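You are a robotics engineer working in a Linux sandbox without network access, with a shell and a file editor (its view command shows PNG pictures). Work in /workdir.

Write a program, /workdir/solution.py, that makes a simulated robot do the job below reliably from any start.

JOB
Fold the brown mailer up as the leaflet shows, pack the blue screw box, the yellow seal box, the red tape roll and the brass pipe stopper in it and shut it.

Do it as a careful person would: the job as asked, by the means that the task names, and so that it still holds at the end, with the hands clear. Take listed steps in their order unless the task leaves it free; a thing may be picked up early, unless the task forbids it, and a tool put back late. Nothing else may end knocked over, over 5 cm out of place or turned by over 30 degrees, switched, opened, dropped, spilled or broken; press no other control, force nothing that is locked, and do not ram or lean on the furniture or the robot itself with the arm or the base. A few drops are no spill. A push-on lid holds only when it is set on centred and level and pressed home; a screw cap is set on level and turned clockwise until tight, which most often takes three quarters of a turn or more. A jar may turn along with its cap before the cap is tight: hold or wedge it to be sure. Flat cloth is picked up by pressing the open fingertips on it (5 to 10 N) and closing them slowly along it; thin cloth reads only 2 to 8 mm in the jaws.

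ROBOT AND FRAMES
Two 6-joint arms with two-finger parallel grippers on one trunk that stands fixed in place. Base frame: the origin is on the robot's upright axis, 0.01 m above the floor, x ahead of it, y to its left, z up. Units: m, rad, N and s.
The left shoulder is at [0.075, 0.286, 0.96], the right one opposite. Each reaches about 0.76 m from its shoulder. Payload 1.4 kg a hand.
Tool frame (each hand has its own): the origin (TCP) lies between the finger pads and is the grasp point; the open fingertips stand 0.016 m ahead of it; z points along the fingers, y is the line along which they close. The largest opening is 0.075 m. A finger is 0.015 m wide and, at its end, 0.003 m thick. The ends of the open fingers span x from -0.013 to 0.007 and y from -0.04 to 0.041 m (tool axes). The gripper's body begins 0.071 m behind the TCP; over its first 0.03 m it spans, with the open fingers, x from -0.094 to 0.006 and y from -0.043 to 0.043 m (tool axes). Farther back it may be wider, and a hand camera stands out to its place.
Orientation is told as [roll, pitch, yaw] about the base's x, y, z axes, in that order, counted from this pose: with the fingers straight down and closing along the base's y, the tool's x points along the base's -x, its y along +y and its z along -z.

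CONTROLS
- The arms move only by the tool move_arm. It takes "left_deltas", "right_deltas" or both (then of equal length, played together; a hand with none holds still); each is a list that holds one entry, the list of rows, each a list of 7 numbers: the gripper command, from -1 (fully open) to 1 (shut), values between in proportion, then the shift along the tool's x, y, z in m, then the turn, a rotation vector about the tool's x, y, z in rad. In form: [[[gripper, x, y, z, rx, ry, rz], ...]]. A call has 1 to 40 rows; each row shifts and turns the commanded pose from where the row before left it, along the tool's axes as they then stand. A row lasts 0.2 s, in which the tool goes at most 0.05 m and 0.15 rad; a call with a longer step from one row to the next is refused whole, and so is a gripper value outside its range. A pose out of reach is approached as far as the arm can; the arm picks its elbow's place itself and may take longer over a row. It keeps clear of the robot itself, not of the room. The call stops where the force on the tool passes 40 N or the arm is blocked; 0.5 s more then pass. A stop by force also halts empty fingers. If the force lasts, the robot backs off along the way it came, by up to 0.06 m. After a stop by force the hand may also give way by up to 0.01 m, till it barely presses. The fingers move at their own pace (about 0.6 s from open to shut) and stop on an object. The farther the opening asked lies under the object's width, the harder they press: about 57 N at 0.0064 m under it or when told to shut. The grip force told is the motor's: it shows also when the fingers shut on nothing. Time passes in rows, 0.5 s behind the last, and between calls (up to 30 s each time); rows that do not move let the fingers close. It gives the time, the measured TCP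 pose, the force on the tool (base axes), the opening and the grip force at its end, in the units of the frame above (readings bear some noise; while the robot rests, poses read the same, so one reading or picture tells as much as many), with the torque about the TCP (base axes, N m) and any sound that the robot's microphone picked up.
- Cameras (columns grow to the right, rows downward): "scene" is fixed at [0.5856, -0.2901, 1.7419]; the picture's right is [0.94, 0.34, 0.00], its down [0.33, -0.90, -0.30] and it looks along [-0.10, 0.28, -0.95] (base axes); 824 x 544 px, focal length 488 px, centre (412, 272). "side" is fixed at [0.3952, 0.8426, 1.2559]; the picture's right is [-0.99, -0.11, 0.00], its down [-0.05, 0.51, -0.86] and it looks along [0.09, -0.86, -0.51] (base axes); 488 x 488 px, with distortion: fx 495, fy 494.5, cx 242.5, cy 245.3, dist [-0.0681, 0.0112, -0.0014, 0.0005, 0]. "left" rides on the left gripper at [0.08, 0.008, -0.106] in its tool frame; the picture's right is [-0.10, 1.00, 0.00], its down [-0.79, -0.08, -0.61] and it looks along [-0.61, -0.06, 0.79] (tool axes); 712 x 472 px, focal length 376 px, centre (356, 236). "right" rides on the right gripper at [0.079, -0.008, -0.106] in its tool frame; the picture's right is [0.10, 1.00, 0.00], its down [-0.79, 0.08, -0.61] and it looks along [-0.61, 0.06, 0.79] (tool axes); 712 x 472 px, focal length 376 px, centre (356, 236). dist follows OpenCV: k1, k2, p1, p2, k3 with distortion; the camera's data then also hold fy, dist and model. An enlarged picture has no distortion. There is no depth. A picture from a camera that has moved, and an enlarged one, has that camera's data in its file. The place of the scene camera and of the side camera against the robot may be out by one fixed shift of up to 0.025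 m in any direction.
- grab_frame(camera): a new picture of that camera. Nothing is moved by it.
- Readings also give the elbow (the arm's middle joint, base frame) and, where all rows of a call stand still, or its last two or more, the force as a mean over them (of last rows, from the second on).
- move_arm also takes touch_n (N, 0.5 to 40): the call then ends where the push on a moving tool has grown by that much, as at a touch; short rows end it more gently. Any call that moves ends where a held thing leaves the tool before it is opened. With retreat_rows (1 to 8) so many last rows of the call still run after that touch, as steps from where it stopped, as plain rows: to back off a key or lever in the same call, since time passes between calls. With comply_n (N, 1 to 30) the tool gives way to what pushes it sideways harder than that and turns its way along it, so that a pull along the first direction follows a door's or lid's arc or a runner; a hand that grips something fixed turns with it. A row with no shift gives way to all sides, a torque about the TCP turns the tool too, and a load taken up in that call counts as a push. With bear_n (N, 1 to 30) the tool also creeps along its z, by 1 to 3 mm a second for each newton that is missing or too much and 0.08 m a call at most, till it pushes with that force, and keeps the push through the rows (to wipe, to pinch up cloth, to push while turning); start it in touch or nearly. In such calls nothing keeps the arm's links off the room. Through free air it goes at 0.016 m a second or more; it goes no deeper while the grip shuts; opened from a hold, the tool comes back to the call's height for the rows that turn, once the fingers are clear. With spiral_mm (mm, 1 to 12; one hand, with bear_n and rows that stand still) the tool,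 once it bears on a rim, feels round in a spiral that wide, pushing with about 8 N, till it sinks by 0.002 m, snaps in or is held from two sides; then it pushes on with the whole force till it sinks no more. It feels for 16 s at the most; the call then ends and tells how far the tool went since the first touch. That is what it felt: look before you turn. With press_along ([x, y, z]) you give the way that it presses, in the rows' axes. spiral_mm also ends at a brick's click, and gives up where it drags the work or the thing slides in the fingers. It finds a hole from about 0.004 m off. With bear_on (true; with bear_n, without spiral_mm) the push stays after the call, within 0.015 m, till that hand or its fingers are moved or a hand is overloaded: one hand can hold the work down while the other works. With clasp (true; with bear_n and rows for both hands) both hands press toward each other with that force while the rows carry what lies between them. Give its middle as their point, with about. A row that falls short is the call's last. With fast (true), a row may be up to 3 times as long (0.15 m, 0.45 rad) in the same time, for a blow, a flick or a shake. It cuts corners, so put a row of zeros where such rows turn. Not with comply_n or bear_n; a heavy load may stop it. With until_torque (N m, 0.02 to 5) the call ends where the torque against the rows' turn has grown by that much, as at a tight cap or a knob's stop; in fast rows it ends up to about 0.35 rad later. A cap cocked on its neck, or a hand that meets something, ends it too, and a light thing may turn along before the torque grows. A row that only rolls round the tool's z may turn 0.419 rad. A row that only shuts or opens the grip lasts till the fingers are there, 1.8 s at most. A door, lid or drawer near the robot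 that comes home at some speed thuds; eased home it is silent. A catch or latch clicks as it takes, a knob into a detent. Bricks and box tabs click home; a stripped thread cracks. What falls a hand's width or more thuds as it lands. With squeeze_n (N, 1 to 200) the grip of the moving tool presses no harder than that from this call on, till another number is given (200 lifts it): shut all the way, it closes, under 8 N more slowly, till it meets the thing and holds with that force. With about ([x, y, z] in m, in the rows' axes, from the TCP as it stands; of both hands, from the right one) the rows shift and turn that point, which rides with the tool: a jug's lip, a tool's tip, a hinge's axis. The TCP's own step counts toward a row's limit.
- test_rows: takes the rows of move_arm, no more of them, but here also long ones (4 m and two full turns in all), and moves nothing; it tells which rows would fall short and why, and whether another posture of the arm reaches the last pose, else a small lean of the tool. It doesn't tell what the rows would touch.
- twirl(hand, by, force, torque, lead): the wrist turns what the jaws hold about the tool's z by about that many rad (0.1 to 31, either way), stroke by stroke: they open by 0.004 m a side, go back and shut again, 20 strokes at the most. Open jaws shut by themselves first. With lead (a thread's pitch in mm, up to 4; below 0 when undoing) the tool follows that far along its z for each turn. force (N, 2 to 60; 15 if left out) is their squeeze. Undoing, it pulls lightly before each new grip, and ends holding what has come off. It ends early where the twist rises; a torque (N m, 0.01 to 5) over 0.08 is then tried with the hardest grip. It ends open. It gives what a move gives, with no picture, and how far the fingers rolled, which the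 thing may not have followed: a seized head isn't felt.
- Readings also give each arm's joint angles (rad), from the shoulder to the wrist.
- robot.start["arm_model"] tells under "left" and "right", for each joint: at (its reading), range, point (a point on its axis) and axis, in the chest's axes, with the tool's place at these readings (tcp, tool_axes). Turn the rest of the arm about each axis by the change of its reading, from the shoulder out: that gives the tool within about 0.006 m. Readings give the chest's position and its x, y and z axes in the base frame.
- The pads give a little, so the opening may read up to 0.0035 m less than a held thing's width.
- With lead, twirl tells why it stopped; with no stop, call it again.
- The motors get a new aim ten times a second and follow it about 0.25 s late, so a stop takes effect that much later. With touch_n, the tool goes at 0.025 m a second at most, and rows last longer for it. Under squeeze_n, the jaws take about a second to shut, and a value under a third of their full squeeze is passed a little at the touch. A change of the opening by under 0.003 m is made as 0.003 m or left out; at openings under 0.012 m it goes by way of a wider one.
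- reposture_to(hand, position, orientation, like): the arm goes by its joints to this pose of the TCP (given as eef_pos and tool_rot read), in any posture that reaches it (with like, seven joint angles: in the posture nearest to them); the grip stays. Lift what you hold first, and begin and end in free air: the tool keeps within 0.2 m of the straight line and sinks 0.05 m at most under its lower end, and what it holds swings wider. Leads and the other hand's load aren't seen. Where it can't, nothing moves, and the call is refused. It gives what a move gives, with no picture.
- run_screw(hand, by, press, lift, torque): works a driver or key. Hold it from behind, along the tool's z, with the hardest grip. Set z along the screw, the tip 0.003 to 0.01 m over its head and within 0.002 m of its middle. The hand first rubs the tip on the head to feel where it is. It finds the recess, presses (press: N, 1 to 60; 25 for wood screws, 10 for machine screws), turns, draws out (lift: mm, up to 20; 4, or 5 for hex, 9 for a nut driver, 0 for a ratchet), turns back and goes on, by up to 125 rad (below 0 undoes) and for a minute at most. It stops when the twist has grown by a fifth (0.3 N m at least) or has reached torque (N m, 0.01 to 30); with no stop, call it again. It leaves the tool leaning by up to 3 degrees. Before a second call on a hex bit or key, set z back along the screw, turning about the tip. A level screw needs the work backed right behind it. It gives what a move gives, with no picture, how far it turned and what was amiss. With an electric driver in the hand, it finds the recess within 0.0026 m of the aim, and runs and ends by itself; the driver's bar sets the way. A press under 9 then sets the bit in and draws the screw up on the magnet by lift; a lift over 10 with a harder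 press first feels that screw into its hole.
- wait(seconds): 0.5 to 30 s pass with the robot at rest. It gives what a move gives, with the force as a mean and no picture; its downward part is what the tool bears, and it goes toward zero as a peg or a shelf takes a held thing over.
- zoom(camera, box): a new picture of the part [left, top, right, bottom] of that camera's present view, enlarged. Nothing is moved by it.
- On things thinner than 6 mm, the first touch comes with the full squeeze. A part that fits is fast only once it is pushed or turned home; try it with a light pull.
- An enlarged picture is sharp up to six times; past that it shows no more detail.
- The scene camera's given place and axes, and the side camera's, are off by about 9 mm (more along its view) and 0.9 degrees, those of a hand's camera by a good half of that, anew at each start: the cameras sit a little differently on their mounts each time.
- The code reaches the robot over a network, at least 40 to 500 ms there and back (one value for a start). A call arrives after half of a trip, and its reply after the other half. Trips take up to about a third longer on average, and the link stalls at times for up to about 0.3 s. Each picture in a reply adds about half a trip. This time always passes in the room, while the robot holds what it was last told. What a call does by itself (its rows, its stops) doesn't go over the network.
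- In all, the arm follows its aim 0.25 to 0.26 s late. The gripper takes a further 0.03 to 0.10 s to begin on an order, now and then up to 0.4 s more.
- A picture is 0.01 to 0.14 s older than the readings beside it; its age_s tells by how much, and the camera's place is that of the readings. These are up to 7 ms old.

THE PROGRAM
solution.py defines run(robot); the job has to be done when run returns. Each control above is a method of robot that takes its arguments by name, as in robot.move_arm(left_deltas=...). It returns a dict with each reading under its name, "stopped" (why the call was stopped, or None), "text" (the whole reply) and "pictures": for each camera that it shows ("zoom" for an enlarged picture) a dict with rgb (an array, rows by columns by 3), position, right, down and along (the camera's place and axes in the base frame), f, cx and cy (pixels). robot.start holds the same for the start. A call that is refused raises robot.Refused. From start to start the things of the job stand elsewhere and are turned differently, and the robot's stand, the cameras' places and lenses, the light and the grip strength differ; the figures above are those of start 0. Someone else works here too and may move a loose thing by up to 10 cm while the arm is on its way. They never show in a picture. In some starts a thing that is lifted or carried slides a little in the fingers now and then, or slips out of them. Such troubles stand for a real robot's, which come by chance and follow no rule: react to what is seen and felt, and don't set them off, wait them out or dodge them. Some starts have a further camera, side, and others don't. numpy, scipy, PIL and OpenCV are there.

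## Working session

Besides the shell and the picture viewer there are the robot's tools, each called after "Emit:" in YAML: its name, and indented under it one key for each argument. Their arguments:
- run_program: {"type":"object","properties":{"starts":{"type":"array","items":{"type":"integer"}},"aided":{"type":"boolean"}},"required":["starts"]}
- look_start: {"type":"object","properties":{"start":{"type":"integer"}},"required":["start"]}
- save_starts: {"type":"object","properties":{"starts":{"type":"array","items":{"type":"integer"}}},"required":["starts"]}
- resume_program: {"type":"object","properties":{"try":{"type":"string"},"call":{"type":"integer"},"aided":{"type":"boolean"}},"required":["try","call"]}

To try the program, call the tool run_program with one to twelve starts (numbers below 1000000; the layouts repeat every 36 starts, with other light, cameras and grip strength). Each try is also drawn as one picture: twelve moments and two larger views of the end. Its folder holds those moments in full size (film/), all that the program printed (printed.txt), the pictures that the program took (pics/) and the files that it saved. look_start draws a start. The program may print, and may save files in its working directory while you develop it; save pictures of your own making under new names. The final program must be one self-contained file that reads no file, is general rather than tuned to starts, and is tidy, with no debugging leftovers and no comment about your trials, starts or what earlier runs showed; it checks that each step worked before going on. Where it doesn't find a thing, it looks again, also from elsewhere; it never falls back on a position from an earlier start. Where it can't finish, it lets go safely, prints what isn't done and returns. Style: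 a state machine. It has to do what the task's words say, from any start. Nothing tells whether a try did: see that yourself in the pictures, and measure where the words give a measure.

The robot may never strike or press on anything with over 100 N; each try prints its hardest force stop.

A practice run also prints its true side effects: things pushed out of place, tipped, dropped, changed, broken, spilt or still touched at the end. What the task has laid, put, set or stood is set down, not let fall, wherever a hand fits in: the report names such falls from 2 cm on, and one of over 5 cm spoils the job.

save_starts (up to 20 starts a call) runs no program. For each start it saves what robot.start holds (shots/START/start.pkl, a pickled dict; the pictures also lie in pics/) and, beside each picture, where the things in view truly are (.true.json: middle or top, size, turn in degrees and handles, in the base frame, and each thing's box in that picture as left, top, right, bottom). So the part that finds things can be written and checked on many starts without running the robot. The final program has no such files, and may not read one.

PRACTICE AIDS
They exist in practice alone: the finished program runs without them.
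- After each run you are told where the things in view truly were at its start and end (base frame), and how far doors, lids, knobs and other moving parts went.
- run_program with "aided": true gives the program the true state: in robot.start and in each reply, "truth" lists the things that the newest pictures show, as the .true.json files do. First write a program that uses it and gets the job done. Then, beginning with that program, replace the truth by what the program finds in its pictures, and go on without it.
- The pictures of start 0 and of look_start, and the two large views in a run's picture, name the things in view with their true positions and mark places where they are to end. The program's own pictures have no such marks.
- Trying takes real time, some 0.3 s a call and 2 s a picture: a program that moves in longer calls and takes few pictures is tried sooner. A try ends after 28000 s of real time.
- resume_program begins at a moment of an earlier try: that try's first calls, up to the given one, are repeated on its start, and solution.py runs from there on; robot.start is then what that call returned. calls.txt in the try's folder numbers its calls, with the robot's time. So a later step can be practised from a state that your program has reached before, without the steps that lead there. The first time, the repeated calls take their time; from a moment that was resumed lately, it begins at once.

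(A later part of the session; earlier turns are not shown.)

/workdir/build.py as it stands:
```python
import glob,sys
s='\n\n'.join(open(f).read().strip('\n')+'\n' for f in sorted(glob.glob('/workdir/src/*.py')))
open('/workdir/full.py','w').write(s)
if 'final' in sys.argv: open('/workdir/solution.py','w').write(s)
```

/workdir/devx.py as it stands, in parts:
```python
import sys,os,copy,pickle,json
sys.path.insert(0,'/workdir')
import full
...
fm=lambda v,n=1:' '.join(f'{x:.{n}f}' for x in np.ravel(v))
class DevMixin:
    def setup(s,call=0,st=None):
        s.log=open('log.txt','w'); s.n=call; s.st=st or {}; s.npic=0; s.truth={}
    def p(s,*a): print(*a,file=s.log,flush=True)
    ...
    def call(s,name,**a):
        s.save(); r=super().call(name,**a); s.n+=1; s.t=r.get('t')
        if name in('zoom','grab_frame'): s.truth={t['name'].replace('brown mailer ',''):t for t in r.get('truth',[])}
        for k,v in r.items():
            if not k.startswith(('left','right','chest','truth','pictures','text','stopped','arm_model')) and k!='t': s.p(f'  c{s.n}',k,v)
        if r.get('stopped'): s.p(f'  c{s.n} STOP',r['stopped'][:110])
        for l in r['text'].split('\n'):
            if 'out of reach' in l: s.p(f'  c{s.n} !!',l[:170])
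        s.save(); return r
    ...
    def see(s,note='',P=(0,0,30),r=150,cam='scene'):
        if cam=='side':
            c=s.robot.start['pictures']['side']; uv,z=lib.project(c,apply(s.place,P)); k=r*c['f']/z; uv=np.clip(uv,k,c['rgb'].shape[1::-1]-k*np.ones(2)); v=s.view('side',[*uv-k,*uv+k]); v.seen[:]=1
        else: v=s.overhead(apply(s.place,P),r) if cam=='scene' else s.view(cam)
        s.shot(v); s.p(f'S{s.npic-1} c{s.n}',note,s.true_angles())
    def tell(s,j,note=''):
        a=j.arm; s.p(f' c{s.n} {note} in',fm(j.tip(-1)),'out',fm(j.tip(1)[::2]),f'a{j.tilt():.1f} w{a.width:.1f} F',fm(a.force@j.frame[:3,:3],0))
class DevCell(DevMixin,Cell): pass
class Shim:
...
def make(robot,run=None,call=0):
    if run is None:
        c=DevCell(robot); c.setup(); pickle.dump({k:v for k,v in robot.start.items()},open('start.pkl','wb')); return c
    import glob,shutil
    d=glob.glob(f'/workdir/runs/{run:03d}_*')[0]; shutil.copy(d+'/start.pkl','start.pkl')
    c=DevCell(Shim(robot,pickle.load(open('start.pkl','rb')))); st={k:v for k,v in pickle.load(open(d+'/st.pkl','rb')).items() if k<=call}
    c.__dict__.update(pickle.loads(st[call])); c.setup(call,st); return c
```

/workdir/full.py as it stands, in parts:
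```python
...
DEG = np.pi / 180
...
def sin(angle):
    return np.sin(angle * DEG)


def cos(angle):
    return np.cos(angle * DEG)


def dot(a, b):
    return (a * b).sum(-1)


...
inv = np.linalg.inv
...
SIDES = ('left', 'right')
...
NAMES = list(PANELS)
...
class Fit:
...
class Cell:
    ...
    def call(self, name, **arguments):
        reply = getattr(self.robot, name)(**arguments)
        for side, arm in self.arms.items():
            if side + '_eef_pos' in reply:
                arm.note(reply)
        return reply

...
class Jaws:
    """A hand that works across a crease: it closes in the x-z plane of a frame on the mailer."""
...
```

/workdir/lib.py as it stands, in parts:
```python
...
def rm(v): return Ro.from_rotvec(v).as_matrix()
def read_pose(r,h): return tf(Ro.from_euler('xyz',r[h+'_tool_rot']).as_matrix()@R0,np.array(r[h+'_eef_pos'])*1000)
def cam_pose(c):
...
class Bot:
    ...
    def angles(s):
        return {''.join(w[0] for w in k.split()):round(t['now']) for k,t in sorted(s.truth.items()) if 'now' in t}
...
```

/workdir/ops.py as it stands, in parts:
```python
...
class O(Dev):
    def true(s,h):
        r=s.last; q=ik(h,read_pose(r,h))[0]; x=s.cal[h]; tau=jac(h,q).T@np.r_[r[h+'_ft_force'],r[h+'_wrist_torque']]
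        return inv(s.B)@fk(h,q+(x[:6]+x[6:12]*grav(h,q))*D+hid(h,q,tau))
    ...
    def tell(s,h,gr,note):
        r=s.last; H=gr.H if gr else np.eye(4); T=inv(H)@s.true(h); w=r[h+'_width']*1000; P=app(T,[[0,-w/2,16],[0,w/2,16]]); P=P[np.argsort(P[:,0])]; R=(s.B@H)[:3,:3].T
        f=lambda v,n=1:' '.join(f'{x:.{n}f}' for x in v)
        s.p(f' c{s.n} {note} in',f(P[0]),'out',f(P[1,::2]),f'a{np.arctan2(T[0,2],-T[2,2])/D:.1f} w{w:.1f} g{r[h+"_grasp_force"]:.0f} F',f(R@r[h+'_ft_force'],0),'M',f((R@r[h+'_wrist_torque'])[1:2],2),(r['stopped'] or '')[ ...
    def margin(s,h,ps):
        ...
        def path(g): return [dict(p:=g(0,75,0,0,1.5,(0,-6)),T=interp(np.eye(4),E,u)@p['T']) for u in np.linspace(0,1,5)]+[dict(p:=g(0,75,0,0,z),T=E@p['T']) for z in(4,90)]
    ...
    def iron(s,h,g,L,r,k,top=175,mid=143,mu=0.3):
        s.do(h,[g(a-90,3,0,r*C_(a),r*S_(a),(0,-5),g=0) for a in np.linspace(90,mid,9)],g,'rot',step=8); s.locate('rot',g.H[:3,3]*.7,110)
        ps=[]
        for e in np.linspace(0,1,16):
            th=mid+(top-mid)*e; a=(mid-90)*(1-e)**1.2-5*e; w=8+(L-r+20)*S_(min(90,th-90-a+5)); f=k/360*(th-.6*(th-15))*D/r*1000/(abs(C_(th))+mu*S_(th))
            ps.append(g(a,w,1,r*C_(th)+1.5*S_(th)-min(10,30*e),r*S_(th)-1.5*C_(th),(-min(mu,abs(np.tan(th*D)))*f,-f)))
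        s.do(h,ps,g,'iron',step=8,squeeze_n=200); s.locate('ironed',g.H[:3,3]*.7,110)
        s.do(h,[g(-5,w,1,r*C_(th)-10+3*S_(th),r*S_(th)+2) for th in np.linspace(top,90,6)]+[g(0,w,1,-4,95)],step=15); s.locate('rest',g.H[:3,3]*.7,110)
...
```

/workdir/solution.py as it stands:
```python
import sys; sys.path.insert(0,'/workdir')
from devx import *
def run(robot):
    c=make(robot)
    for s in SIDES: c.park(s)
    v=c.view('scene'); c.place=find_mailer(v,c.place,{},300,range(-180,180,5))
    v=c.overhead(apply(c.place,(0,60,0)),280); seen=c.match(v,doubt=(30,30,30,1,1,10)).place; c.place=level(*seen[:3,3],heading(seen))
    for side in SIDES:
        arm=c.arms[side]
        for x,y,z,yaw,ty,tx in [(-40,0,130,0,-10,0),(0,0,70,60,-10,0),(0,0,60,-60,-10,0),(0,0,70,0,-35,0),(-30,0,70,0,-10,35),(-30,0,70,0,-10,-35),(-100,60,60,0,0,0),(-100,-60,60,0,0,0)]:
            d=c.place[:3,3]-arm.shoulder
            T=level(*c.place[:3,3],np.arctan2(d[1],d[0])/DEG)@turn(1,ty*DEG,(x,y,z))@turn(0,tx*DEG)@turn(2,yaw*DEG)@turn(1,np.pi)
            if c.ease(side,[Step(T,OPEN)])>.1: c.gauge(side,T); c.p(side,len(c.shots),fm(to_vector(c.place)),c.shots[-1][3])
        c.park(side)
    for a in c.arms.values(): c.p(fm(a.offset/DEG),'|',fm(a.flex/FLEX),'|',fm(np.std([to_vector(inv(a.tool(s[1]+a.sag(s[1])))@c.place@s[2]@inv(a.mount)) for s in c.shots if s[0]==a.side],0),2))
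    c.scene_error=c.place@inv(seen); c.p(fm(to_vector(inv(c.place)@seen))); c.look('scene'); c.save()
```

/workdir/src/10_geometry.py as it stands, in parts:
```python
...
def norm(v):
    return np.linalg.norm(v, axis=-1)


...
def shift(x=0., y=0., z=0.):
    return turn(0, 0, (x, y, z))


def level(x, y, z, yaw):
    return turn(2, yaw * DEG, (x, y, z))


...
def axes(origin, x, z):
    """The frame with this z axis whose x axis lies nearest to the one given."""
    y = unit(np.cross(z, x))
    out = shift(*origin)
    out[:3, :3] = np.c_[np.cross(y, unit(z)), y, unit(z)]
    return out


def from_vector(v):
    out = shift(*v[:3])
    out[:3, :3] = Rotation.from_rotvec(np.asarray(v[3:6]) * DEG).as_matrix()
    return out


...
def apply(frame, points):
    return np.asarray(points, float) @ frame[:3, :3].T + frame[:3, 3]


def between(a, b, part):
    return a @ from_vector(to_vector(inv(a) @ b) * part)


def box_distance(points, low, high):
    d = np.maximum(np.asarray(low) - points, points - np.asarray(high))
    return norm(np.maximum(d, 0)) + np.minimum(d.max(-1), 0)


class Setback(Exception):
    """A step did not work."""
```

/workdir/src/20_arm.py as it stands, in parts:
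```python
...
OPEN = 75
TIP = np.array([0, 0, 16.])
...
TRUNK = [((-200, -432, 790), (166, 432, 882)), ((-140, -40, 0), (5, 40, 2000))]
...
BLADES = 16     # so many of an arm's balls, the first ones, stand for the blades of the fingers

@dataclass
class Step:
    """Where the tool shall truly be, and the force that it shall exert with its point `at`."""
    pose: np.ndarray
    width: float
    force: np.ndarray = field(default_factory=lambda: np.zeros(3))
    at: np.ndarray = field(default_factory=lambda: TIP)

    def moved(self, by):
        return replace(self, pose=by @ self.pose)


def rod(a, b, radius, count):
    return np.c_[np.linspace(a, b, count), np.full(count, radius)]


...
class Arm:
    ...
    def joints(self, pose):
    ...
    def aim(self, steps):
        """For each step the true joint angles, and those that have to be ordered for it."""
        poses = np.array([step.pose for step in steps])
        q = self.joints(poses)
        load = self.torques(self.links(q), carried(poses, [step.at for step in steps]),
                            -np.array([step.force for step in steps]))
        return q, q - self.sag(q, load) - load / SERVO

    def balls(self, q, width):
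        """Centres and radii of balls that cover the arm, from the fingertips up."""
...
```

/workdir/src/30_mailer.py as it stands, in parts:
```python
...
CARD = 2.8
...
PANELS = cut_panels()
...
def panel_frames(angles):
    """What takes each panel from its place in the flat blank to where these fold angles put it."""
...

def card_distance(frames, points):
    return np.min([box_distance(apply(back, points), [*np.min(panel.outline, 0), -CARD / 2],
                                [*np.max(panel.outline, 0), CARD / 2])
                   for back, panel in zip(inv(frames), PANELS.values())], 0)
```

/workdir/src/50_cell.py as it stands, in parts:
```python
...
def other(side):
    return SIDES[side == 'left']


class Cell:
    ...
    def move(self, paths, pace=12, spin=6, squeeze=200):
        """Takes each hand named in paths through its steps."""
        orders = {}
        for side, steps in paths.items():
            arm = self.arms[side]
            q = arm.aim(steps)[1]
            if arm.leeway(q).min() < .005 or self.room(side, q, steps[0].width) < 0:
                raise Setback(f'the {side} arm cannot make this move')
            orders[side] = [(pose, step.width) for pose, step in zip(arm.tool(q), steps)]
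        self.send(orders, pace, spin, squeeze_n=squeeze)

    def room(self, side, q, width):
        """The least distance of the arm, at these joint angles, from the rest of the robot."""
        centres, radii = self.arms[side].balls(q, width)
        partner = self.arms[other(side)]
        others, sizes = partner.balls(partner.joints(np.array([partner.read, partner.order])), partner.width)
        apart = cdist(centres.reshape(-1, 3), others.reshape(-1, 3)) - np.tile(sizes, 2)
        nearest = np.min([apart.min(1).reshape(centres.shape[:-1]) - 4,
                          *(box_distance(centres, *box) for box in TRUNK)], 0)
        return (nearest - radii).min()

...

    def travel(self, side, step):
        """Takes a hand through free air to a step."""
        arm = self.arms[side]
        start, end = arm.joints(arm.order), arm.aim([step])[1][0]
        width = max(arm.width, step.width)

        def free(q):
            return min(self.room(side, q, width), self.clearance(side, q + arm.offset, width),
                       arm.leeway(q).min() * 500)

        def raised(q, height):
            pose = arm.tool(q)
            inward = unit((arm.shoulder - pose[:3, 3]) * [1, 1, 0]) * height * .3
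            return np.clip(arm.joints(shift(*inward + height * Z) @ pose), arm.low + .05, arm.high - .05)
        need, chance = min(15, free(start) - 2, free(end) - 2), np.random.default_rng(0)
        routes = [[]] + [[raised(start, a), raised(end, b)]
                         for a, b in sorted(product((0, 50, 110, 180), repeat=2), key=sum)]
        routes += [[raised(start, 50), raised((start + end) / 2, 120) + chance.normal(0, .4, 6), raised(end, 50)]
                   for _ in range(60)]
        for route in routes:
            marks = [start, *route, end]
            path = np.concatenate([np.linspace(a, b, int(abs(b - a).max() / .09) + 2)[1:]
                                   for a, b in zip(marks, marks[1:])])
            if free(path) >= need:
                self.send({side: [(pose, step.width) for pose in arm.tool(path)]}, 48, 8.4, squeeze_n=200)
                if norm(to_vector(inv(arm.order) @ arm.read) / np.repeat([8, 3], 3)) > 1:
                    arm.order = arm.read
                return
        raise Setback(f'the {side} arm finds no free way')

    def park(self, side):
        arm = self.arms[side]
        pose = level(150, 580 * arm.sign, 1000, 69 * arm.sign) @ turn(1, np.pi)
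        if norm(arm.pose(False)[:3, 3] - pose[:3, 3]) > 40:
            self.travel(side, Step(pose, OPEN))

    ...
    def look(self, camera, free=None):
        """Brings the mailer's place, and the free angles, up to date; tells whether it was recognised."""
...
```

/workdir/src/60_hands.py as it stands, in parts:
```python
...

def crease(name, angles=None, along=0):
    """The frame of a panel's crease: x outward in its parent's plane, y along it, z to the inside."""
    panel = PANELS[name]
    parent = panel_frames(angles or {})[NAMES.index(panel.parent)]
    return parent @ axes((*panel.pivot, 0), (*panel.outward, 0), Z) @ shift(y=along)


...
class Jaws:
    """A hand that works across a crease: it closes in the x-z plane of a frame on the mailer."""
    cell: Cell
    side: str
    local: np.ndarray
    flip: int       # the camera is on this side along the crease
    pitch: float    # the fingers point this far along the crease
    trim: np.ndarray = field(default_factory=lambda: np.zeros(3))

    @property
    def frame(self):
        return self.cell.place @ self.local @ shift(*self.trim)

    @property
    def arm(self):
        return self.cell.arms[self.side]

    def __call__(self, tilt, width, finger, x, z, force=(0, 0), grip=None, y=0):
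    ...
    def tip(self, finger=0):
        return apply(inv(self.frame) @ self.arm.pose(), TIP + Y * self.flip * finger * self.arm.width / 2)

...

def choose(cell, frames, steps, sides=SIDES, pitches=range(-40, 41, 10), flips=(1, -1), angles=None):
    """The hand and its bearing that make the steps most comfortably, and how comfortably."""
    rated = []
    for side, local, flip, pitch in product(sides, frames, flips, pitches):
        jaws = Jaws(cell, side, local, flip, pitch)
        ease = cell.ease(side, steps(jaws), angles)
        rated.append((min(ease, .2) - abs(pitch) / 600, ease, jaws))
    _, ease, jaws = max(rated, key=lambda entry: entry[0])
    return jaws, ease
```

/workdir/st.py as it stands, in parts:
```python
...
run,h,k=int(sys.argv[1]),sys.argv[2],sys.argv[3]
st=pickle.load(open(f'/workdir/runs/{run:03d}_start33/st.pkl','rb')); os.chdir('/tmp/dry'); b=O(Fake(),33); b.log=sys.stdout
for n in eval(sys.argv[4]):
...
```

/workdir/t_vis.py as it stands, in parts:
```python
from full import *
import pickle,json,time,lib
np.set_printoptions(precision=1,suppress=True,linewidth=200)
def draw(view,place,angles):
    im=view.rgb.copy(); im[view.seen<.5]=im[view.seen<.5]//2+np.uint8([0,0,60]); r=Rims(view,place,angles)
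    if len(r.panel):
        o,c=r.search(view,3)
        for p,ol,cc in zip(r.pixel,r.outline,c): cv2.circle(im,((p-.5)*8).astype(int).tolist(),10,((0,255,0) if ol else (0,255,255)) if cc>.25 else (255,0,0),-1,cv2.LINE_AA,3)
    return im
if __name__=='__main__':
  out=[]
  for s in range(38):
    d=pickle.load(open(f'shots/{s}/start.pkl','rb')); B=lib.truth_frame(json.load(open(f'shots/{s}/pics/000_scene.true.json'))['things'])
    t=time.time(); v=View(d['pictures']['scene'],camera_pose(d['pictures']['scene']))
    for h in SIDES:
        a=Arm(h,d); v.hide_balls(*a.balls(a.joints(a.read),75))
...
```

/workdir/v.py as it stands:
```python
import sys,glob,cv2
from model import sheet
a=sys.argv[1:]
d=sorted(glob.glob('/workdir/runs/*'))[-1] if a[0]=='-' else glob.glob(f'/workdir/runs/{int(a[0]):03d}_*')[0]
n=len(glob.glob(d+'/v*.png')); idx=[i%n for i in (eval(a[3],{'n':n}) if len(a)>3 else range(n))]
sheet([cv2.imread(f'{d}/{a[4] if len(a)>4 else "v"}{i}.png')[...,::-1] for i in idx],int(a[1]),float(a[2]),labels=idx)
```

```bash
cd /workdir
python3 - <<'E'
import re
s=open('devx.py').read()
s=s.replace("if not k.startswith(('left','right','chest','truth','pictures','text','stopped','arm_model')) and k!='t': s.p(f'  c{s.n}',k,v)","if name not in('zoom','grab_frame') and not k.startswith(('left','right','chest','truth','pictures','text','stopped','arm_model')) and k!='t': s.p(f'  c{s.n}',k,v)")
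s=s.replace("class DevCell(DevMixin,Cell): pass","class DevCell(DevMixin,Hands): pass")
s=s.replace("    c.__dict__.update(pickle.loads(st[call])); c.setup(call,st); return c","    c.__dict__.update(pickle.loads(st[call])); c.setup(call,st)\n    if hasattr(type(robot),'dry'): robot.attach(c)\n    return c")
s+='''
_move=Jaws.move
def _told(j,steps,**k):
    import inspect
    f=inspect.stack()[1]
    try: _move(j,steps,**k)
    finally:
        if getattr(j.cell,'verbose',1): j.cell.tell(j,f.function)
Jaws.move=_told
'''
open('devx.py','w').write(s)
E
cat > dry.py <<'E'
"""offline run of solution.py with a perfect arm and no vision"""
import sys,os; sys.path.insert(0,'/workdir'); os.makedirs('/tmp/dry',exist_ok=True); os.chdir('/tmp/dry')
from devx import *
class Fake:
    dry=True
    class Refused(Exception): pass
    def attach(s,c):
        s.c=c; s.T={h:a.order.copy() for h,a in c.arms.items()}; s.w={h:a.width for h,a in c.arms.items()}; s.t=0
        c.log=sys.stdout; c.verbose='v' in sys.argv
        DevCell.save=lambda s:None; DevCell.see=lambda *a,**k:None
        DevCell.look=lambda c,*a,**k:Fit(c.place,c.angles,np.full(len(NAMES),50),1)
    def move_arm(s,**k):
        r=dict(text='',stopped=None)
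        for h in SIDES:
            for row in k.get(h+'_deltas',[[]])[0]:
                assert norm(np.array(row[1:4]))<=.05 and norm(np.array(row[4:]))<=.15,row
                s.T[h]=s.T[h]@from_vector(np.array(row[1:])/np.repeat([.001,DEG],3)); s.w[h]=max(2.3,(1-row[0])*37.5)
            r.update({h+'_eef_pos':s.T[h][:3,3]/1000,h+'_tool_rot':Rotation.from_matrix(s.T[h][:3,:3]*[-1,1,-1]).as_euler('xyz'),h+'_ft_force':[0,0,0.],h+'_wrist_torque':[0,0,0.],h+'_width':s.w[h]/1000,h+'_grasp_force':0})
        return r
import solution,time
t=time.time(); f=Fake(); solution.run(f); print('dry ok',f.c.n,round(time.time()-t))
E
cat runs/036_start33/log.txt | cut -c1-150 | tail -8; cat runs/035_start33/log.txt | cut -c1-150 | head -30
```

```text
right 14 348.0 36.7 755.2 0.0 0.0 -67.1 None
  c37 taken 
right 15 347.8 37.1 755.2 0.0 0.0 -67.1 None
0.4 -1.2 0.7 0.4 0.8 -0.3 | 1.0 1.0 1.0 1.0 0.9 1.0 | 0.60 0.49 0.42 0.23 0.17 0.21
-0.3 -0.9 0.5 0.9 -0.1 0.1 | 1.0 1.0 1.0 1.0 0.9 1.0 | 0.64 0.68 0.61 0.18 0.21 0.14
6.3 23.3 4.9 -0.2 0.0 0.5
  c39 2.02 times; it has an f, cx and cy of its own 
V1 c39 0.99/559 d -0 -0 0 -0 | 
choose left -1 0 0.51
SEE0 c5 slid  | d -49 35 0 -5.0
choose left -1 0 0.56
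SEE1 c9 slid  | d -7 5 0 -0.6
choose left -1 15 0.21
 dz 1.6
 c15 tilt0 -1.9 60.0 in 0.4 3.2 4.1 out 34.7 36.4 a43.2 w47.1 g5 F 5 1 19 M 0.01 
SEE2 c17 rbe 18 rbe19 | d -3 0 0 -0.3
 c18 bite in 7.7 3.0 8.8 out 37.7 8.3 a-0.9 w30.0 g18 F 2 -0 11 M 0.36 
 c19 pinch in -7.8 2.6 38.3 out -5.5 38.2 a-1.6 w2.3 g31 F 1 1 6 M 0.10 
SEE3 c20 p rbe88 | d -7 -2 0 0.3
choose left -1 0 0.56
SEE4 c25 slid rbe44 | d -9 5 0 0.6
choose left 1 0 0.34
 dz 1.4
 c31 tilt0 -2.3 54.7 in 4.9 -1.5 -0.1 out 4.9 -0.1 a29.7 w0.0 g28 F 4 3 8 M -0.11 
SEE5 c33 lbe 0  | d 0 2 0 -0.2
choose left -1 0 0.56
SEE6 c38 slid rbe44 | d 0 3 0 0.4
choose left 1 -15 0.31
 dz 2.8
 c44 tilt0 -2.2 58.5 in 0.3 1.5 -0.5 out 0.3 -0.5 a28.5 w0.0 g0 F -1 -1 14 M -0.10 
SEE7 c46 llw 0 rbe44 | d 0 -1 0 0.2
choose left 1 5 0.2
 dz 2.2
 c53 tilt0 -1.8 63.1 in -4.1 -7.5 0.1 out 3.7 6.2 a37.8 w9.9 g0 F 5 3 13 M -0.12 
SEE8 c55 liw 0 rbe44 | d 5 5 0 0.0
choose left -1 10 0.29
 dz 4.1
 c62 tilt0 -1.9 65.4 in -1.7 -1.9 -0.4 out -1.7 -0.4 a36.7 w0.0 g26 F 2 1 13 M -0.14 
```

```bash
cd /workdir && python3 - <<'E'
s=open('src/20_arm.py').read()
s=s.replace('''    at: np.ndarray = field(default_factory=lambda: TIP)

    def moved(self, by):
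        return replace(self, pose=by @ self.pose)
''','''    at: np.ndarray = field(default_factory=lambda: TIP)
    angles: dict = field(default_factory=dict)      # the folds that have changed by this step

    def moved(self, by):
        return replace(self, pose=by @ self.pose)

    def folding(self, angles):
        return replace(self, angles=angles)
''')
open('src/20_arm.py','w').write(s)
s=open('src/30_mailer.py').read()
s=s[:s.index('def card_distance')]+'''BOUNDS = np.array([[[[*pick(panel.outline, 0), k * CARD / 2]] for panel in PANELS.values()]
                   for pick, k in ((np.min, -1), (np.max, 1))])


def card_distance(frames, points):
    local = (points.reshape(-1, 3) - frames[:, None, :3, 3]) @ frames[:, :3, :3]
    return box_distance(local, *BOUNDS).min(0).reshape(points.shape[:-1])


def span(name):
    """How far a panel reaches from its crease."""
    panel = PANELS[name]
    return dot(np.subtract(panel.outline, panel.pivot), panel.outward).max()


def crease(name, angles=None, along=0):
    """The frame of a panel's crease: x outward in its parent's plane, y along it, z to the inside."""
    panel = PANELS[name]
    parent = panel_frames(angles or {})[NAMES.index(panel.parent)]
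    return parent @ axes((*panel.pivot, 0), (*panel.outward, 0), Z) @ shift(y=along)


def rest_after(angle):
    """The angle to which a crease springs back from this one."""
    return max(0, .6 * (angle - 15))
'''
open('src/30_mailer.py','w').write(s)
s=open('src/50_cell.py').read()
a=s.index('    def room('); b=s.index('    def travel(')
s=s[:a]+'''    def sweep(self, side, steps=None):
        """Centres and radii of balls that cover an arm along these steps, or as it stands."""
        arm = self.arms[side]
        q = np.concatenate(arm.aim(steps)) if steps else arm.joints(np.array([arm.read, arm.order]))
        centres, radii = arm.balls(q, max(step.width for step in steps) if steps else arm.width)
        return centres.reshape(-1, 3), np.tile(radii, len(q))

    def room(self, side, q, width, beside):
        """The least distance of the arm, at these joint angles, from the trunk and from the balls beside it."""
        centres, radii = self.arms[side].balls(q, width)
        nearest = np.min([box_distance(centres, *box) for box in TRUNK], 0)
        if beside:
            apart = cdist(centres.reshape(-1, 3), beside[0]) - beside[1]
            nearest = np.minimum(nearest, apart.min(1).reshape(nearest.shape) - 4)
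        return (nearest - radii).min()

    def clearance(self, side, q, width, first=0, angles=None):
        """The least distance of the arm's balls, from the first on, from the table and the mailer."""
        centres, radii = self.arms[side].balls(q, width)
        frames = self.place @ panel_frames({**self.angles, **(angles or {})})
        nearest = np.minimum(card_distance(frames, centres), centres[..., 2] - self.place[2, 3])
        return (nearest - radii)[..., first:].min()

    def ease(self, side, steps, beside=None):
        """How comfortably a hand can make these steps, its fingers touching the work; below 0 it cannot."""
        arm, width = self.arms[side], max(step.width for step in steps)
        true, ordered = arm.aim(steps)
        both = np.r_[true, ordered]
        leeway = arm.leeway(both).min()
        if leeway < 0:
            return leeway - 1
        return min(leeway, self.room(side, both, width, beside) / 150,
                   *(self.clearance(side, q, step.width, BLADES, step.angles) / 50 for q, step in zip(true, steps)))

'''+s[b:]
s=s.replace("self.room(side, q, steps[0].width) < 0","self.room(side, q, steps[0].width, None) < 0")
s=s.replace("min(self.room(side, q, width), self.clearance(side, q + arm.offset, width),\n                       arm.leeway(q).min() * 500)","min(self.room(side, q, width, self.sweep(other(side))), arm.leeway(q).min() * 500,\n                       self.clearance(side, q + arm.offset, width))")
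open('src/50_cell.py','w').write(s)
s=open('src/60_hands.py').read()
a=s.index('def crease'); b=s.index('@dataclass'); c=s.index('def choose')
s=s[:a]+'''FACE = CARD / 2 + .1    # of the card above its middle
HOVER = 60


'''+s[b:c].rstrip('\n')+'''

    def force(self):
        return -self.arm.force @ self.frame[:3, :3]

    def land(self, tilt, width, finger, x, z=FACE):
        """Sets the fingertips down on the work and corrects its height by what they find."""
        self.move([self(tilt, width, finger, x, z + 6)])
        goal = self(tilt, width, finger, x, z, (0, -7))
        self.move([self(tilt, width, finger, x, z, (0, -push)) for push in (0, 2)] + [goal], pace=4)
        self.trim[2] += np.clip(self.tip()[2] - apply(inv(self.frame) @ goal.pose, TIP)[2], -6, 6)


class Hands(Cell):
    """The ways in which one hand, or both, work the card."""

    def choose(self, frames, steps, sides=SIDES, pitches=range(-40, 41, 10), flips=(1, -1), beside=None):
        """The hand and its bearing that make the steps most comfortably."""
        rated = []
        for side, local, flip, pitch in product(sides, frames, flips, pitches):
            jaws = Jaws(self, side, local, flip, pitch)
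            jaws.ease = self.ease(side, steps(jaws), beside)
            rated.append(jaws)
        return max(rated, key=lambda jaws: min(jaws.ease, .2) - abs(jaws.pitch) / 600 + jaws.ease / 100)

    def slide(self, goal):
        """Drags the mailer over the table with the fingertips on its base."""
        def drag(jaws):
            return [jaws(0, OPEN, 0, 0, FACE, (0, -7)).moved(between(self.place, goal, part) @ inv(self.place))
                    for part in np.linspace(0, 1, 5)]
        jaws = self.choose([level(0, 0, 0, yaw) for yaw in (0, 90)], drag, pitches=(-30, 0, 30))
        self.park(other(jaws.side))
        self.travel(jaws.side, jaws(0, OPEN, 0, 0, 90))
        jaws.land(0, OPEN, 0, 0)
        jaws.move(drag(jaws), pace=10)
        self.place = goal
        self.place = self.place @ shift(*apply(jaws.local, jaws.tip())[:2])
        jaws.move([jaws(0, OPEN, 0, 0, z) for z in (FACE, 4, 90)])
        self.look(jaws.side)

    def lift(self, name):
        """Stands on the parent with one finger, catches the flap's edge with the other and tips it up."""
        length, top = span(name), 46
        press, squeeze = (20, 10) if 'ear' in name else (24, 14) if 'inner' in name else (27, 18)
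        width = min(OPEN, length + 16)
        inner, flat = (length - width) * .58, -CARD / width / DEG
        jaws = self.choose([crease(name, along=along) for along in ((-35, 35) if name == 'front wall' else (0,))],
                           lambda jaws: [jaws(0, OPEN, -1, inner, HOVER), jaws(0, length, -1, 0, FACE, (0, -press)),
                                         jaws(top, length, -1, 0, FACE, (0, -press))], pitches=range(-30, 31, 10))
        self.park(other(jaws.side))
        self.travel(jaws.side, jaws(0, OPEN, -1, inner, HOVER))
        self.look(jaws.side)
        tilt = flat - .8
        jaws.land(tilt, width, -1, inner)
        for _ in range(3):
            jaws.move([jaws(tilt, width, -1, inner, FACE, (0, -press))], pace=8)
            jaws.trim[2] -= np.clip((jaws.force()[2] + press) / 3.5, -3, 3)
            if abs(jaws.tilt() - flat) < .8:
                break
            tilt -= np.clip(jaws.tilt() - flat, -1, 1)
        jaws.move([jaws(tilt + more, length - inner, -1, inner, FACE, (0, -press), length + 2)
                   for more in (0, 0, .3, .6)], squeeze=squeeze)
        width = jaws.arm.width
        jaws.move([jaws(a, width + (length - 3 - width) * a / top, -1, inner + (width - length) * a / top, FACE,
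                        (-.2 * squeeze * sin(a), -press), 0) for a in np.r_[-1, np.linspace(1, top, 12)]],
                  squeeze=squeeze)
        width, inner, rest = jaws.arm.width, jaws.tip(-1)[0] - 1, rest_after(top)
        if width > length - 12:
            back = [jaws(top + (rest - top) * part, width + (length + 3 - width) * part, -1, inner, FACE,
                         (0, -press + (press - 3) * part)) for part in np.linspace(0, 1, 5)]
            back += [jaws(rest, length + 6, -1, inner - 1, 4), jaws(rest / 2, OPEN, -1, inner - 7, 10)]
        else:
            back = [jaws(jaws.tilt(), width, -1, inner, 20)]
        jaws.move(back + [jaws(0, OPEN, -1, -10, HOVER + 10)])
        self.look(jaws.side, {name: range(0, 50, 4)})

    def pinch(self, jaws, length, angle, tilt, depth=18):
        """Takes a raised flap by its faces, which turns it to 90 + tilt; gives the grip's distance from the crease."""
        depth = min(depth, (length * sin(angle) - 1) / cos(tilt))

        def closing(angle, push=4, grip=0, spare=0, back=0):
            width = min(OPEN, depth * np.tan((90 + tilt - angle) * DEG) + CARD + 2 * spare)
            return jaws(tilt, width, 1, length * cos(angle) + (depth - back) * sin(tilt) + FACE + spare,
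                        length * sin(angle) - (depth - back) * cos(tilt), (0, -push), grip)
        jaws.move([closing(angle, 0, None, 8, back) for back in (depth + 15, 0)])
        jaws.move([closing(angle, 2)] * 4 + [closing(angle + (90 + tilt - angle) * part ** 1.5)
                                             for part in np.linspace(.2, 1, 8)], squeeze=25)
        jaws.move([closing(90 + tilt)] * 2)
        if not 1 < jaws.arm.width < 6:
            raise Setback('the flap is not between the fingers')
        return jaws.tip()[2] / cos(tilt) - 3 * abs(sin(jaws.pitch))

    def bend(self, name, top):
        """Pinches a raised flap whose parent lies on the table, bends it to top and lets it spring back."""
        length, rest = span(name), rest_after(top)

        def held(jaws, angle, radius, push=5, grip=0):
            return jaws(angle - 90, CARD, 0, radius * cos(angle), radius * sin(angle), (0, -push), grip)
        frames = [crease(name, along=along) for along in ((-35, 35) if name == 'front wall' else (0,))]
        for tilt in np.maximum([-25, -12, 0], self.angles[name] - 90):
            jaws = self.choose(frames, lambda jaws: [held(jaws, 90 + tilt, length + 30, 0, 50),
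                                                     held(jaws, 90 + tilt, 20), held(jaws, top, length - 18)])
            if jaws.ease > .08:
                break
        self.park(other(jaws.side))
        self.travel(jaws.side, jaws(tilt, OPEN, 1, length + 15, length * sin(self.angles[name]) + 40))
        self.look(jaws.side, {name: self.angles[name] + np.arange(-8, 9, 4)})
        radius = self.pinch(jaws, length, self.angles[name], tilt)
        jaws.move([held(jaws, angle, radius) for angle in np.linspace(90 + tilt, top, 10)], pace=8)
        self.see('bent', jaws.local[:3, 3] * .7, 110)
        angle = max(rest, 90 + tilt)
        jaws.move([held(jaws, angle, radius, 2) for angle in np.linspace(top, angle, 6)]
                  + [held(jaws, angle, radius, 0, 40)] * 2 + [held(jaws, angle, length + 35, 0, OPEN)])
        self.look(jaws.side, {name: range(20, 100, 4)})
'''
s=s.replace("    trim: np.ndarray = field(default_factory=lambda: np.zeros(3))\n","    trim: np.ndarray = field(default_factory=lambda: np.zeros(3))\n    ease: float = 0\n")
open('src/60_hands.py','w').write(s)
s=open('devx.py').read()
s=s.replace("    def tell(s,j,note=''):","    def choose(s,*a,**k):\n        j=super().choose(*a,**k); s.p('choose',j.side,j.flip,j.pitch,fm(j.local[:3,3],0),f'ease {j.ease:.2f}'); return j\n    def tell(s,j,note=''):")
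open('devx.py','w').write(s)
E
python3 build.py
cat > solution.py <<'E'
import sys; sys.path.insert(0,'/workdir')
from devx import *
def run(robot):
    c=make(robot,36,39)
    c.slide(level(375,110,c.place[2,3],-72))
    for n,top in [('right back ear',140),('left back ear',140),('right inner wall',100),('left inner wall',100),('front wall',145)]:
        try:
            for i in range(2):
                c.p('==',n); c.lift(n)
                if hasattr(type(robot),'dry'): c.angles[n]=19
                if c.angles.get(n,0)>12: break
            else: continue
            c.bend(n,top)
            if hasattr(type(robot),'dry'): c.angles[n]=rest_after(top)
        except Setback as e: c.p('SETBACK',e)
E
python3 dry.py
```

```text
choose left 1 0 0 0 0 ease 0.64
== right back ear
choose left -1 20 90 80 0 ease 0.52
choose left 1 30 90 80 0 ease 0.01
choose left -1 30 90 80 0 ease 0.38
== left back ear
choose left 1 -20 -90 80 0 ease 0.40
choose left 1 -30 -90 80 0 ease 0.32
== right inner wall
choose right -1 20 165 0 0 ease 0.28
choose right -1 0 165 0 0 ease 0.29
== left inner wall
choose left 1 -10 -165 0 0 ease 0.04
choose left 1 0 -165 0 0 ease 0.20
== front wall
choose left -1 10 35 -56 0 ease 0.21
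choose left -1 40 35 -56 0 ease 0.24
dry ok 119 2
```

Emit:
resume_program:
  try: "036_start33"
  call: 39
  aided: true

```text
start 33: the program ran to its end; ended at 241 s after 70 calls; force stops 2, the hardest at 50 N; side effects: none; picture: runs/037_start33/film.png
truly, at the start (base frame, m): brown mailer middle [0.355, 0.037, 0.753], turned -67.0 degrees; blue screw box middle [0.567, -0.235, 0.764], turned 122.0 degrees; brown mailer inside top [0.359, 0.039, 0.755], turned -67.0 degrees; yellow seal box middle [0.546, -0.317, 0.764], turned 122.0 degrees; red tape roll middle [0.655, -0.261, 0.764], turned 118.0 degrees; brass pipe stopper middle [0.627, -0.192, 0.766], turned 118.0 degrees; brown mailer front wall middle [0.274, 0.002, 0.753], turned to 0.0 degrees (shut 90.0, open 0.0); brown mailer left front ear middle [0.23, 0.109, 0.753], turned to -0.0 degrees (shut 90.0, open 0.0); brown mailer left outer wall middle [0.306, 0.153, 0.753], turned to -0.0 degrees (shut 90.0, open 0.0); brown mailer left wall top middle [0.292, 0.186, 0.753], turned to 0.0 degrees (shut 90.0, open 0.0); brown mailer right front ear middle [0.32, -0.103, 0.753], turned to -0.0 degrees (shut 90.0, open 0.0); brown mailer back wall middle [0.438, 0.072, 0.753], turned to -0.0 degrees (shut 90.0, open 0.0); brown mailer left inner wall middle [0.279, 0.219, 0.753], turned to 0.0 degrees (shut 90.0, open 0.0); brown mailer left back ear middle [0.391, 0.177, 0.753], turned to 0.0 degrees (shut 90.0, open 0.0); brown mailer right outer wall middle [0.405, -0.079, 0.753], turned to -0.0 degrees (shut 90.0, open 0.0); brown mailer right inner wall middle [0.432, -0.145, 0.753], turned to 0.0 degrees (shut 90.0, open 0.0)
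truly, at the end (base frame, m): brown mailer middle [0.375, 0.087, 0.753], turned -68.0 degrees; blue screw box middle [0.567, -0.235, 0.764], turned 122.0 degrees; brown mailer inside top [0.378, 0.088, 0.755], turned -68.0 degrees; yellow seal box middle [0.546, -0.317, 0.764], turned 122.0 degrees; red tape roll middle [0.655, -0.261, 0.764], turned 118.0 degrees; brass pipe stopper middle [0.627, -0.192, 0.766], turned 118.0 degrees; brown mailer front wall middle [0.294, 0.054, 0.763], turned to 17.3 degrees (shut 90.0, open 0.0); brown mailer right front ear middle [0.338, -0.052, 0.763], turned to 0.0 degrees (shut 90.0, open 0.0); brown mailer left front ear middle [0.251, 0.161, 0.763], turned to 0.0 degrees (shut 90.0, open 0.0); brown mailer right outer wall middle [0.422, -0.03, 0.754], turned to 0.4 degrees (shut 90.0, open 0.0); brown mailer right wall top middle [0.436, -0.063, 0.754], turned to -0.0 degrees (shut 90.0, open 0.0); brown mailer left outer wall middle [0.327, 0.203, 0.753], turned to 0.1 degrees (shut 90.0, open 0.0); brown mailer right back ear middle [0.493, 0.03, 0.777], turned to 72.8 degrees (shut 90.0, open 0.0); brown mailer right inner wall middle [0.449, -0.096, 0.754], turned to -0.0 degrees (shut 90.0, open 0.0); brown mailer back wall middle [0.457, 0.12, 0.753], turned to -0.0 degrees (shut 90.0, open 0.0); brown mailer left wall top middle [0.314, 0.237, 0.754], turned to 0.4 degrees (shut 90.0, open 0.0)
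truly, parts that move: brown mailer front wall turns from 90 (shut) to 0 (open) degrees: 0 at the start, 0 to 48.6 on the way, 17.3 at the end; brown mailer left front ear turns from 90 (shut) to 0 (open) degrees: -0 at the start, -0 to -0 on the way, 0 at the end; brown mailer left outer wall turns from 90 (shut) to 0 (open) degrees: -0 at the start, -0.1 to 0.1 on the way, 0.1 at the end; brown mailer left wall top turns from 90 (shut) to 0 (open) degrees: 0 at the start, -0.3 to 4.9 on the way, 0.4 at the end; brown mailer right front ear turns from 90 (shut) to 0 (open) degrees: -0 at the start, -0 to -0 on the way, 0 at the end; brown mailer back wall turns from 90 (shut) to 0 (open) degrees: -0 at the start, -0.2 to 0.2 on the way, -0 at the end; brown mailer left inner wall turns from 90 (shut) to 0 (open) degrees: 0 at the start, 0 to 97.4 on the way, 48.7 at the end; brown mailer left back ear turns from 90 (shut) to 0 (open) degrees: 0 at the start, 0 to 49.5 on the way, 16.3 at the end
```

```bash
cd /workdir && ./lg 130
```

```text
choose left 1 0 0 0 0 ease 0.64
 c41 land in -37.9 -1.4 10.6 out 37.0 10.3 a-0.2 w74.9 F -1 1 0
 c42 land in -36.9 -4.1 3.4 out 38.0 3.1 a-0.2 w74.9 F 1 -2 10
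 c43 slide in 12.8 46.1 0.9 out 87.4 -0.0 a-1.0 w74.9 F -2 -2 5
 c44 slide in -37.0 -0.8 89.5 out 37.9 89.4 a-0.1 w74.9 F -0 0 0
V0 c45 0.85/171 d 9 -10 1 3 | 
== right back ear
choose left -1 20 90 80 0 ease 0.38
V1 c47 0.90/168 d 1 0 -1 0 | 
 c48 land in -10.3 0.9 10.9 out 57.6 6.8 a-3.4 w68.0 F -1 -1 -0
 c49 land in -7.9 2.3 6.0 out 59.7 3.1 a-2.7 w67.6 F -2 0 12
 c50 lift in -7.3 2.0 2.0 out 60.2 -0.2 a-2.2 w67.6 F -4 1 24
 c51 lift in -5.5 2.3 -0.1 out 54.9 -1.9 a-2.0 w60.4 F 1 1 22
 c52 lift in 0.3 1.8 2.7 out 33.2 37.6 a46.4 w47.9 F 5 2 19
 c53 lift in -11.0 2.1 72.3 out 63.9 72.3 a0.0 w74.9 F -2 -1 -1
V2 c54 0.95/195 d -3 -1 0 -0 rbe=17/41 | rbe16
choose right -1 40 90 80 0 ease 0.42
V3 c57 0.87/236 d 0 3 -3 -0 rbe=17/22 | rbe16
 c58 pinch in 19.7 -0.5 20.6 out 52.3 5.2 a-25.7 w36.1 F 0 -1 1
 c59 pinch in 14.9 4.1 40.8 out 17.6 39.5 a-25.6 w3.0 F 3 -2 9
 c60 pinch in 10.7 4.2 43.2 out 12.8 42.1 a-27.6 w2.3 F 1 -3 10
 c61 bend in -41.6 1.9 33.5 out -40.4 34.9 a49.9 w1.9 F -4 1 7
S4 c62 bent rbe141
 c63 bend in -14.1 0.4 93.5 out 58.1 73.9 a-14.9 w74.9 F 0 -1 0
V5 c64 0.88/253 d 2 2 1 0 rbe=74/25 | rbe73
== left back ear
choose left 1 -20 -90 80 0 ease 0.28
V6 c67 0.88/200 d -2 -1 -1 0 | rbe73
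 c68 land in -9.8 -0.0 10.0 out 57.7 6.4 a-3.1 w67.6 F -1 0 1
 c69 land in -9.2 -0.3 5.7 out 58.0 2.4 a-3.0 w67.3 F -3 3 18
 c70 lift in -9.5 -0.7 1.9 out 57.3 -1.1 a-3.0 w66.9 F -6 0 23
 c71 lift in -6.5 -0.3 1.0 out 52.7 -1.2 a-2.3 w59.3 F 0 -1 21
 c72 lift in 1.4 0.2 4.4 out 34.4 39.7 a46.6 w48.3 F 3 0 21
 c73 lift in -11.4 -2.2 71.4 out 63.5 71.2 a-0.0 w74.9 F -1 -1 -0
V7 c74 0.94/220 d -2 1 0 -0 lbe=17/45 | lbe16 rbe73
choose left 1 -40 -90 80 0 ease 0.40
V8 c76 0.89/232 d 0 1 -0 0 lbe=17/22 | lbe16 rbe73
 c77 pinch in 22.1 -1.2 20.0 out 54.5 4.9 a-24.9 w35.7 F 6 8 13
  c78 stops so far 1, the hardest at 40 N
  c78 STOP stopped in row 3 (left hand): the force on the tool passed its limit at 40 N (the readings are from after the 
 c78 pinch in 29.7 -0.2 13.7 out 48.3 5.1 a-24.8 w20.5 F 2 4 6
SETBACK stopped in row 3 (left hand): the force on the tool passed its limit at 40 N (the readings are from after the stop); the c
== right inner wall
choose right -1 20 165 0 0 ease 0.30
  c79 stops so far 2, the hardest at 50 N
  c79 STOP stopped in row 3 (left hand): the force on the tool passed its limit at 50 N (the readings are from after the 
SETBACK stopped in row 3 (left hand): the force on the tool passed its limit at 50 N (the readings are from after the stop); the c
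== left inner wall
choose left 1 0 -165 0 0 ease 0.21
  c80 stops so far 2, the hardest at 50 N
V9 c81 0.81/84 d -2 -6 0 1 | lbe16 rbe73
  c82 stops so far 2, the hardest at 50 N
 c82 land in -1.6 -5.0 4.8 out 73.3 3.9 a-0.7 w74.9 F -0 -0 0
  c83 stops so far 2, the hardest at 50 N
 c83 land in -1.7 -4.7 2.7 out 72.8 1.1 a-1.2 w74.5 F 3 -2 21
  c84 stops so far 2, the hardest at 50 N
 c84 lift in -2.2 -4.3 -0.5 out 72.7 -2.2 a-1.3 w74.9 F -1 -1 28
  c85 stops so far 2, the hardest at 50 N
 c85 lift in -1.6 -5.9 -0.0 out 73.3 -2.2 a-1.7 w74.9 F 0 -1 30
  c86 stops so far 2, the hardest at 50 N
 c86 lift in -2.5 -7.6 -1.5 out 62.1 -3.9 a-2.1 w64.6 F -1 -2 24
  c87 stops so far 2, the hardest at 50 N
 c87 lift in 1.1 -4.9 2.4 out 41.0 46.8 a48.0 w59.7 F -1 -1 32
  c88 stops so far 2, the hardest at 50 N
 c88 lift in -5.4 -5.3 65.5 out 69.5 68.6 a2.4 w74.9 F 0 -1 -1
V10 c89 0.85/138 d -2 0 0 0 liw=21/56 | lbe16 liw20 rbe73
choose left 1 10 -165 0 0 ease 0.23
  c90 stops so far 2, the hardest at 50 N
V11 c91 0.85/300 d -1 -1 -2 -0 liw=21/56 | lbe16 liw20 rbe73
  c92 stops so far 2, the hardest at 50 N
 c92 pinch in 27.8 2.2 21.4 out 60.1 6.3 a-25.0 w35.7 F 1 0 1
  c93 stops so far 2, the hardest at 50 N
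 c93 pinch in 12.5 0.6 44.0 out 14.9 42.8 a-27.0 w2.7 F -0 -1 8
  c94 stops so far 2, the hardest at 50 N
 c94 pinch in 12.1 0.6 44.3 out 14.2 43.3 a-27.2 w2.3 F 0 0 6
  c95 stops so far 2, the hardest at 50 N
 c95 bend in -17.0 1.6 50.3 out -14.8 50.6 a7.8 w2.3 F -1 2 13
S12 c96 bent lbe16 liw97 rbe73
  c97 stops so far 2, the hardest at 50 N
 c97 bend in 6.0 1.1 103.9 out 73.8 72.2 a-25.2 w74.9 F -1 1 -1
V13 c98 0.83/336 d 2 -2 -1 -0 liw=49/41 | lbe16 liw49 rbe73
== front wall
choose left -1 0 -35 -56 0 ease 0.22
  c99 stops so far 2, the hardest at 50 N
V14 c100 0.58/87 d 4 -1 0 0 | lbe16 liw49 rbe73
  c101 stops so far 2, the hardest at 50 N
 c101 land in -5.7 0.1 9.0 out 69.1 5.7 a-2.5 w74.9 F -1 0 4
  c102 stops so far 2, the hardest at 50 N
 c102 land in -5.6 2.0 8.5 out 68.9 6.0 a-2.0 w74.5 F -3 1 26
  c103 stops so far 2, the hardest at 50 N
 c103 lift in -5.4 -1.2 0.8 out 69.1 -1.9 a-2.1 w74.5 F -6 -1 32
  c104 stops so far 2, the hardest at 50 N
 c104 lift in -4.5 -1.0 0.3 out 63.8 -2.3 a-2.2 w68.4 F -0 0 29
  c105 stops so far 2, the hardest at 50 N
 c105 lift in 1.0 -1.4 4.1 out 42.5 48.5 a46.9 w60.8 F 0 2 32
  c106 stops so far 2, the hardest at 50 N
 c106 lift in -10.7 1.8 69.6 out 64.2 69.6 a-0.0 w74.9 F -1 1 -2
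V15 c107 0.56/85 d 0 -1 2 -0 fw=23/52 | fw17 lbe16 liw49 rbe73
choose left -1 30 35 -56 0 ease 0.14
  c108 stops so far 2, the hardest at 50 N
V16 c109 0.90/188 d -1 1 5 1 fw=19/26 | fw17 rbe73
 c109 pinch in 13.5 0.6 93.3 out 81.7 62.3 a-23.7 w74.9 F 1 0 -0
SETBACK the left arm cannot make this move
```

```bash
cd /workdir && grep -m1 SETBACK runs/037_start33/log.txt; python3 v.py - 3 0.7 "[3,8,9,14,15,16]"
```

```text
SETBACK stopped in row 3 (left hand): the force on the tool passed its limit at 40 N (the readings are from after the stop); the commanded pose is now the measured one
```

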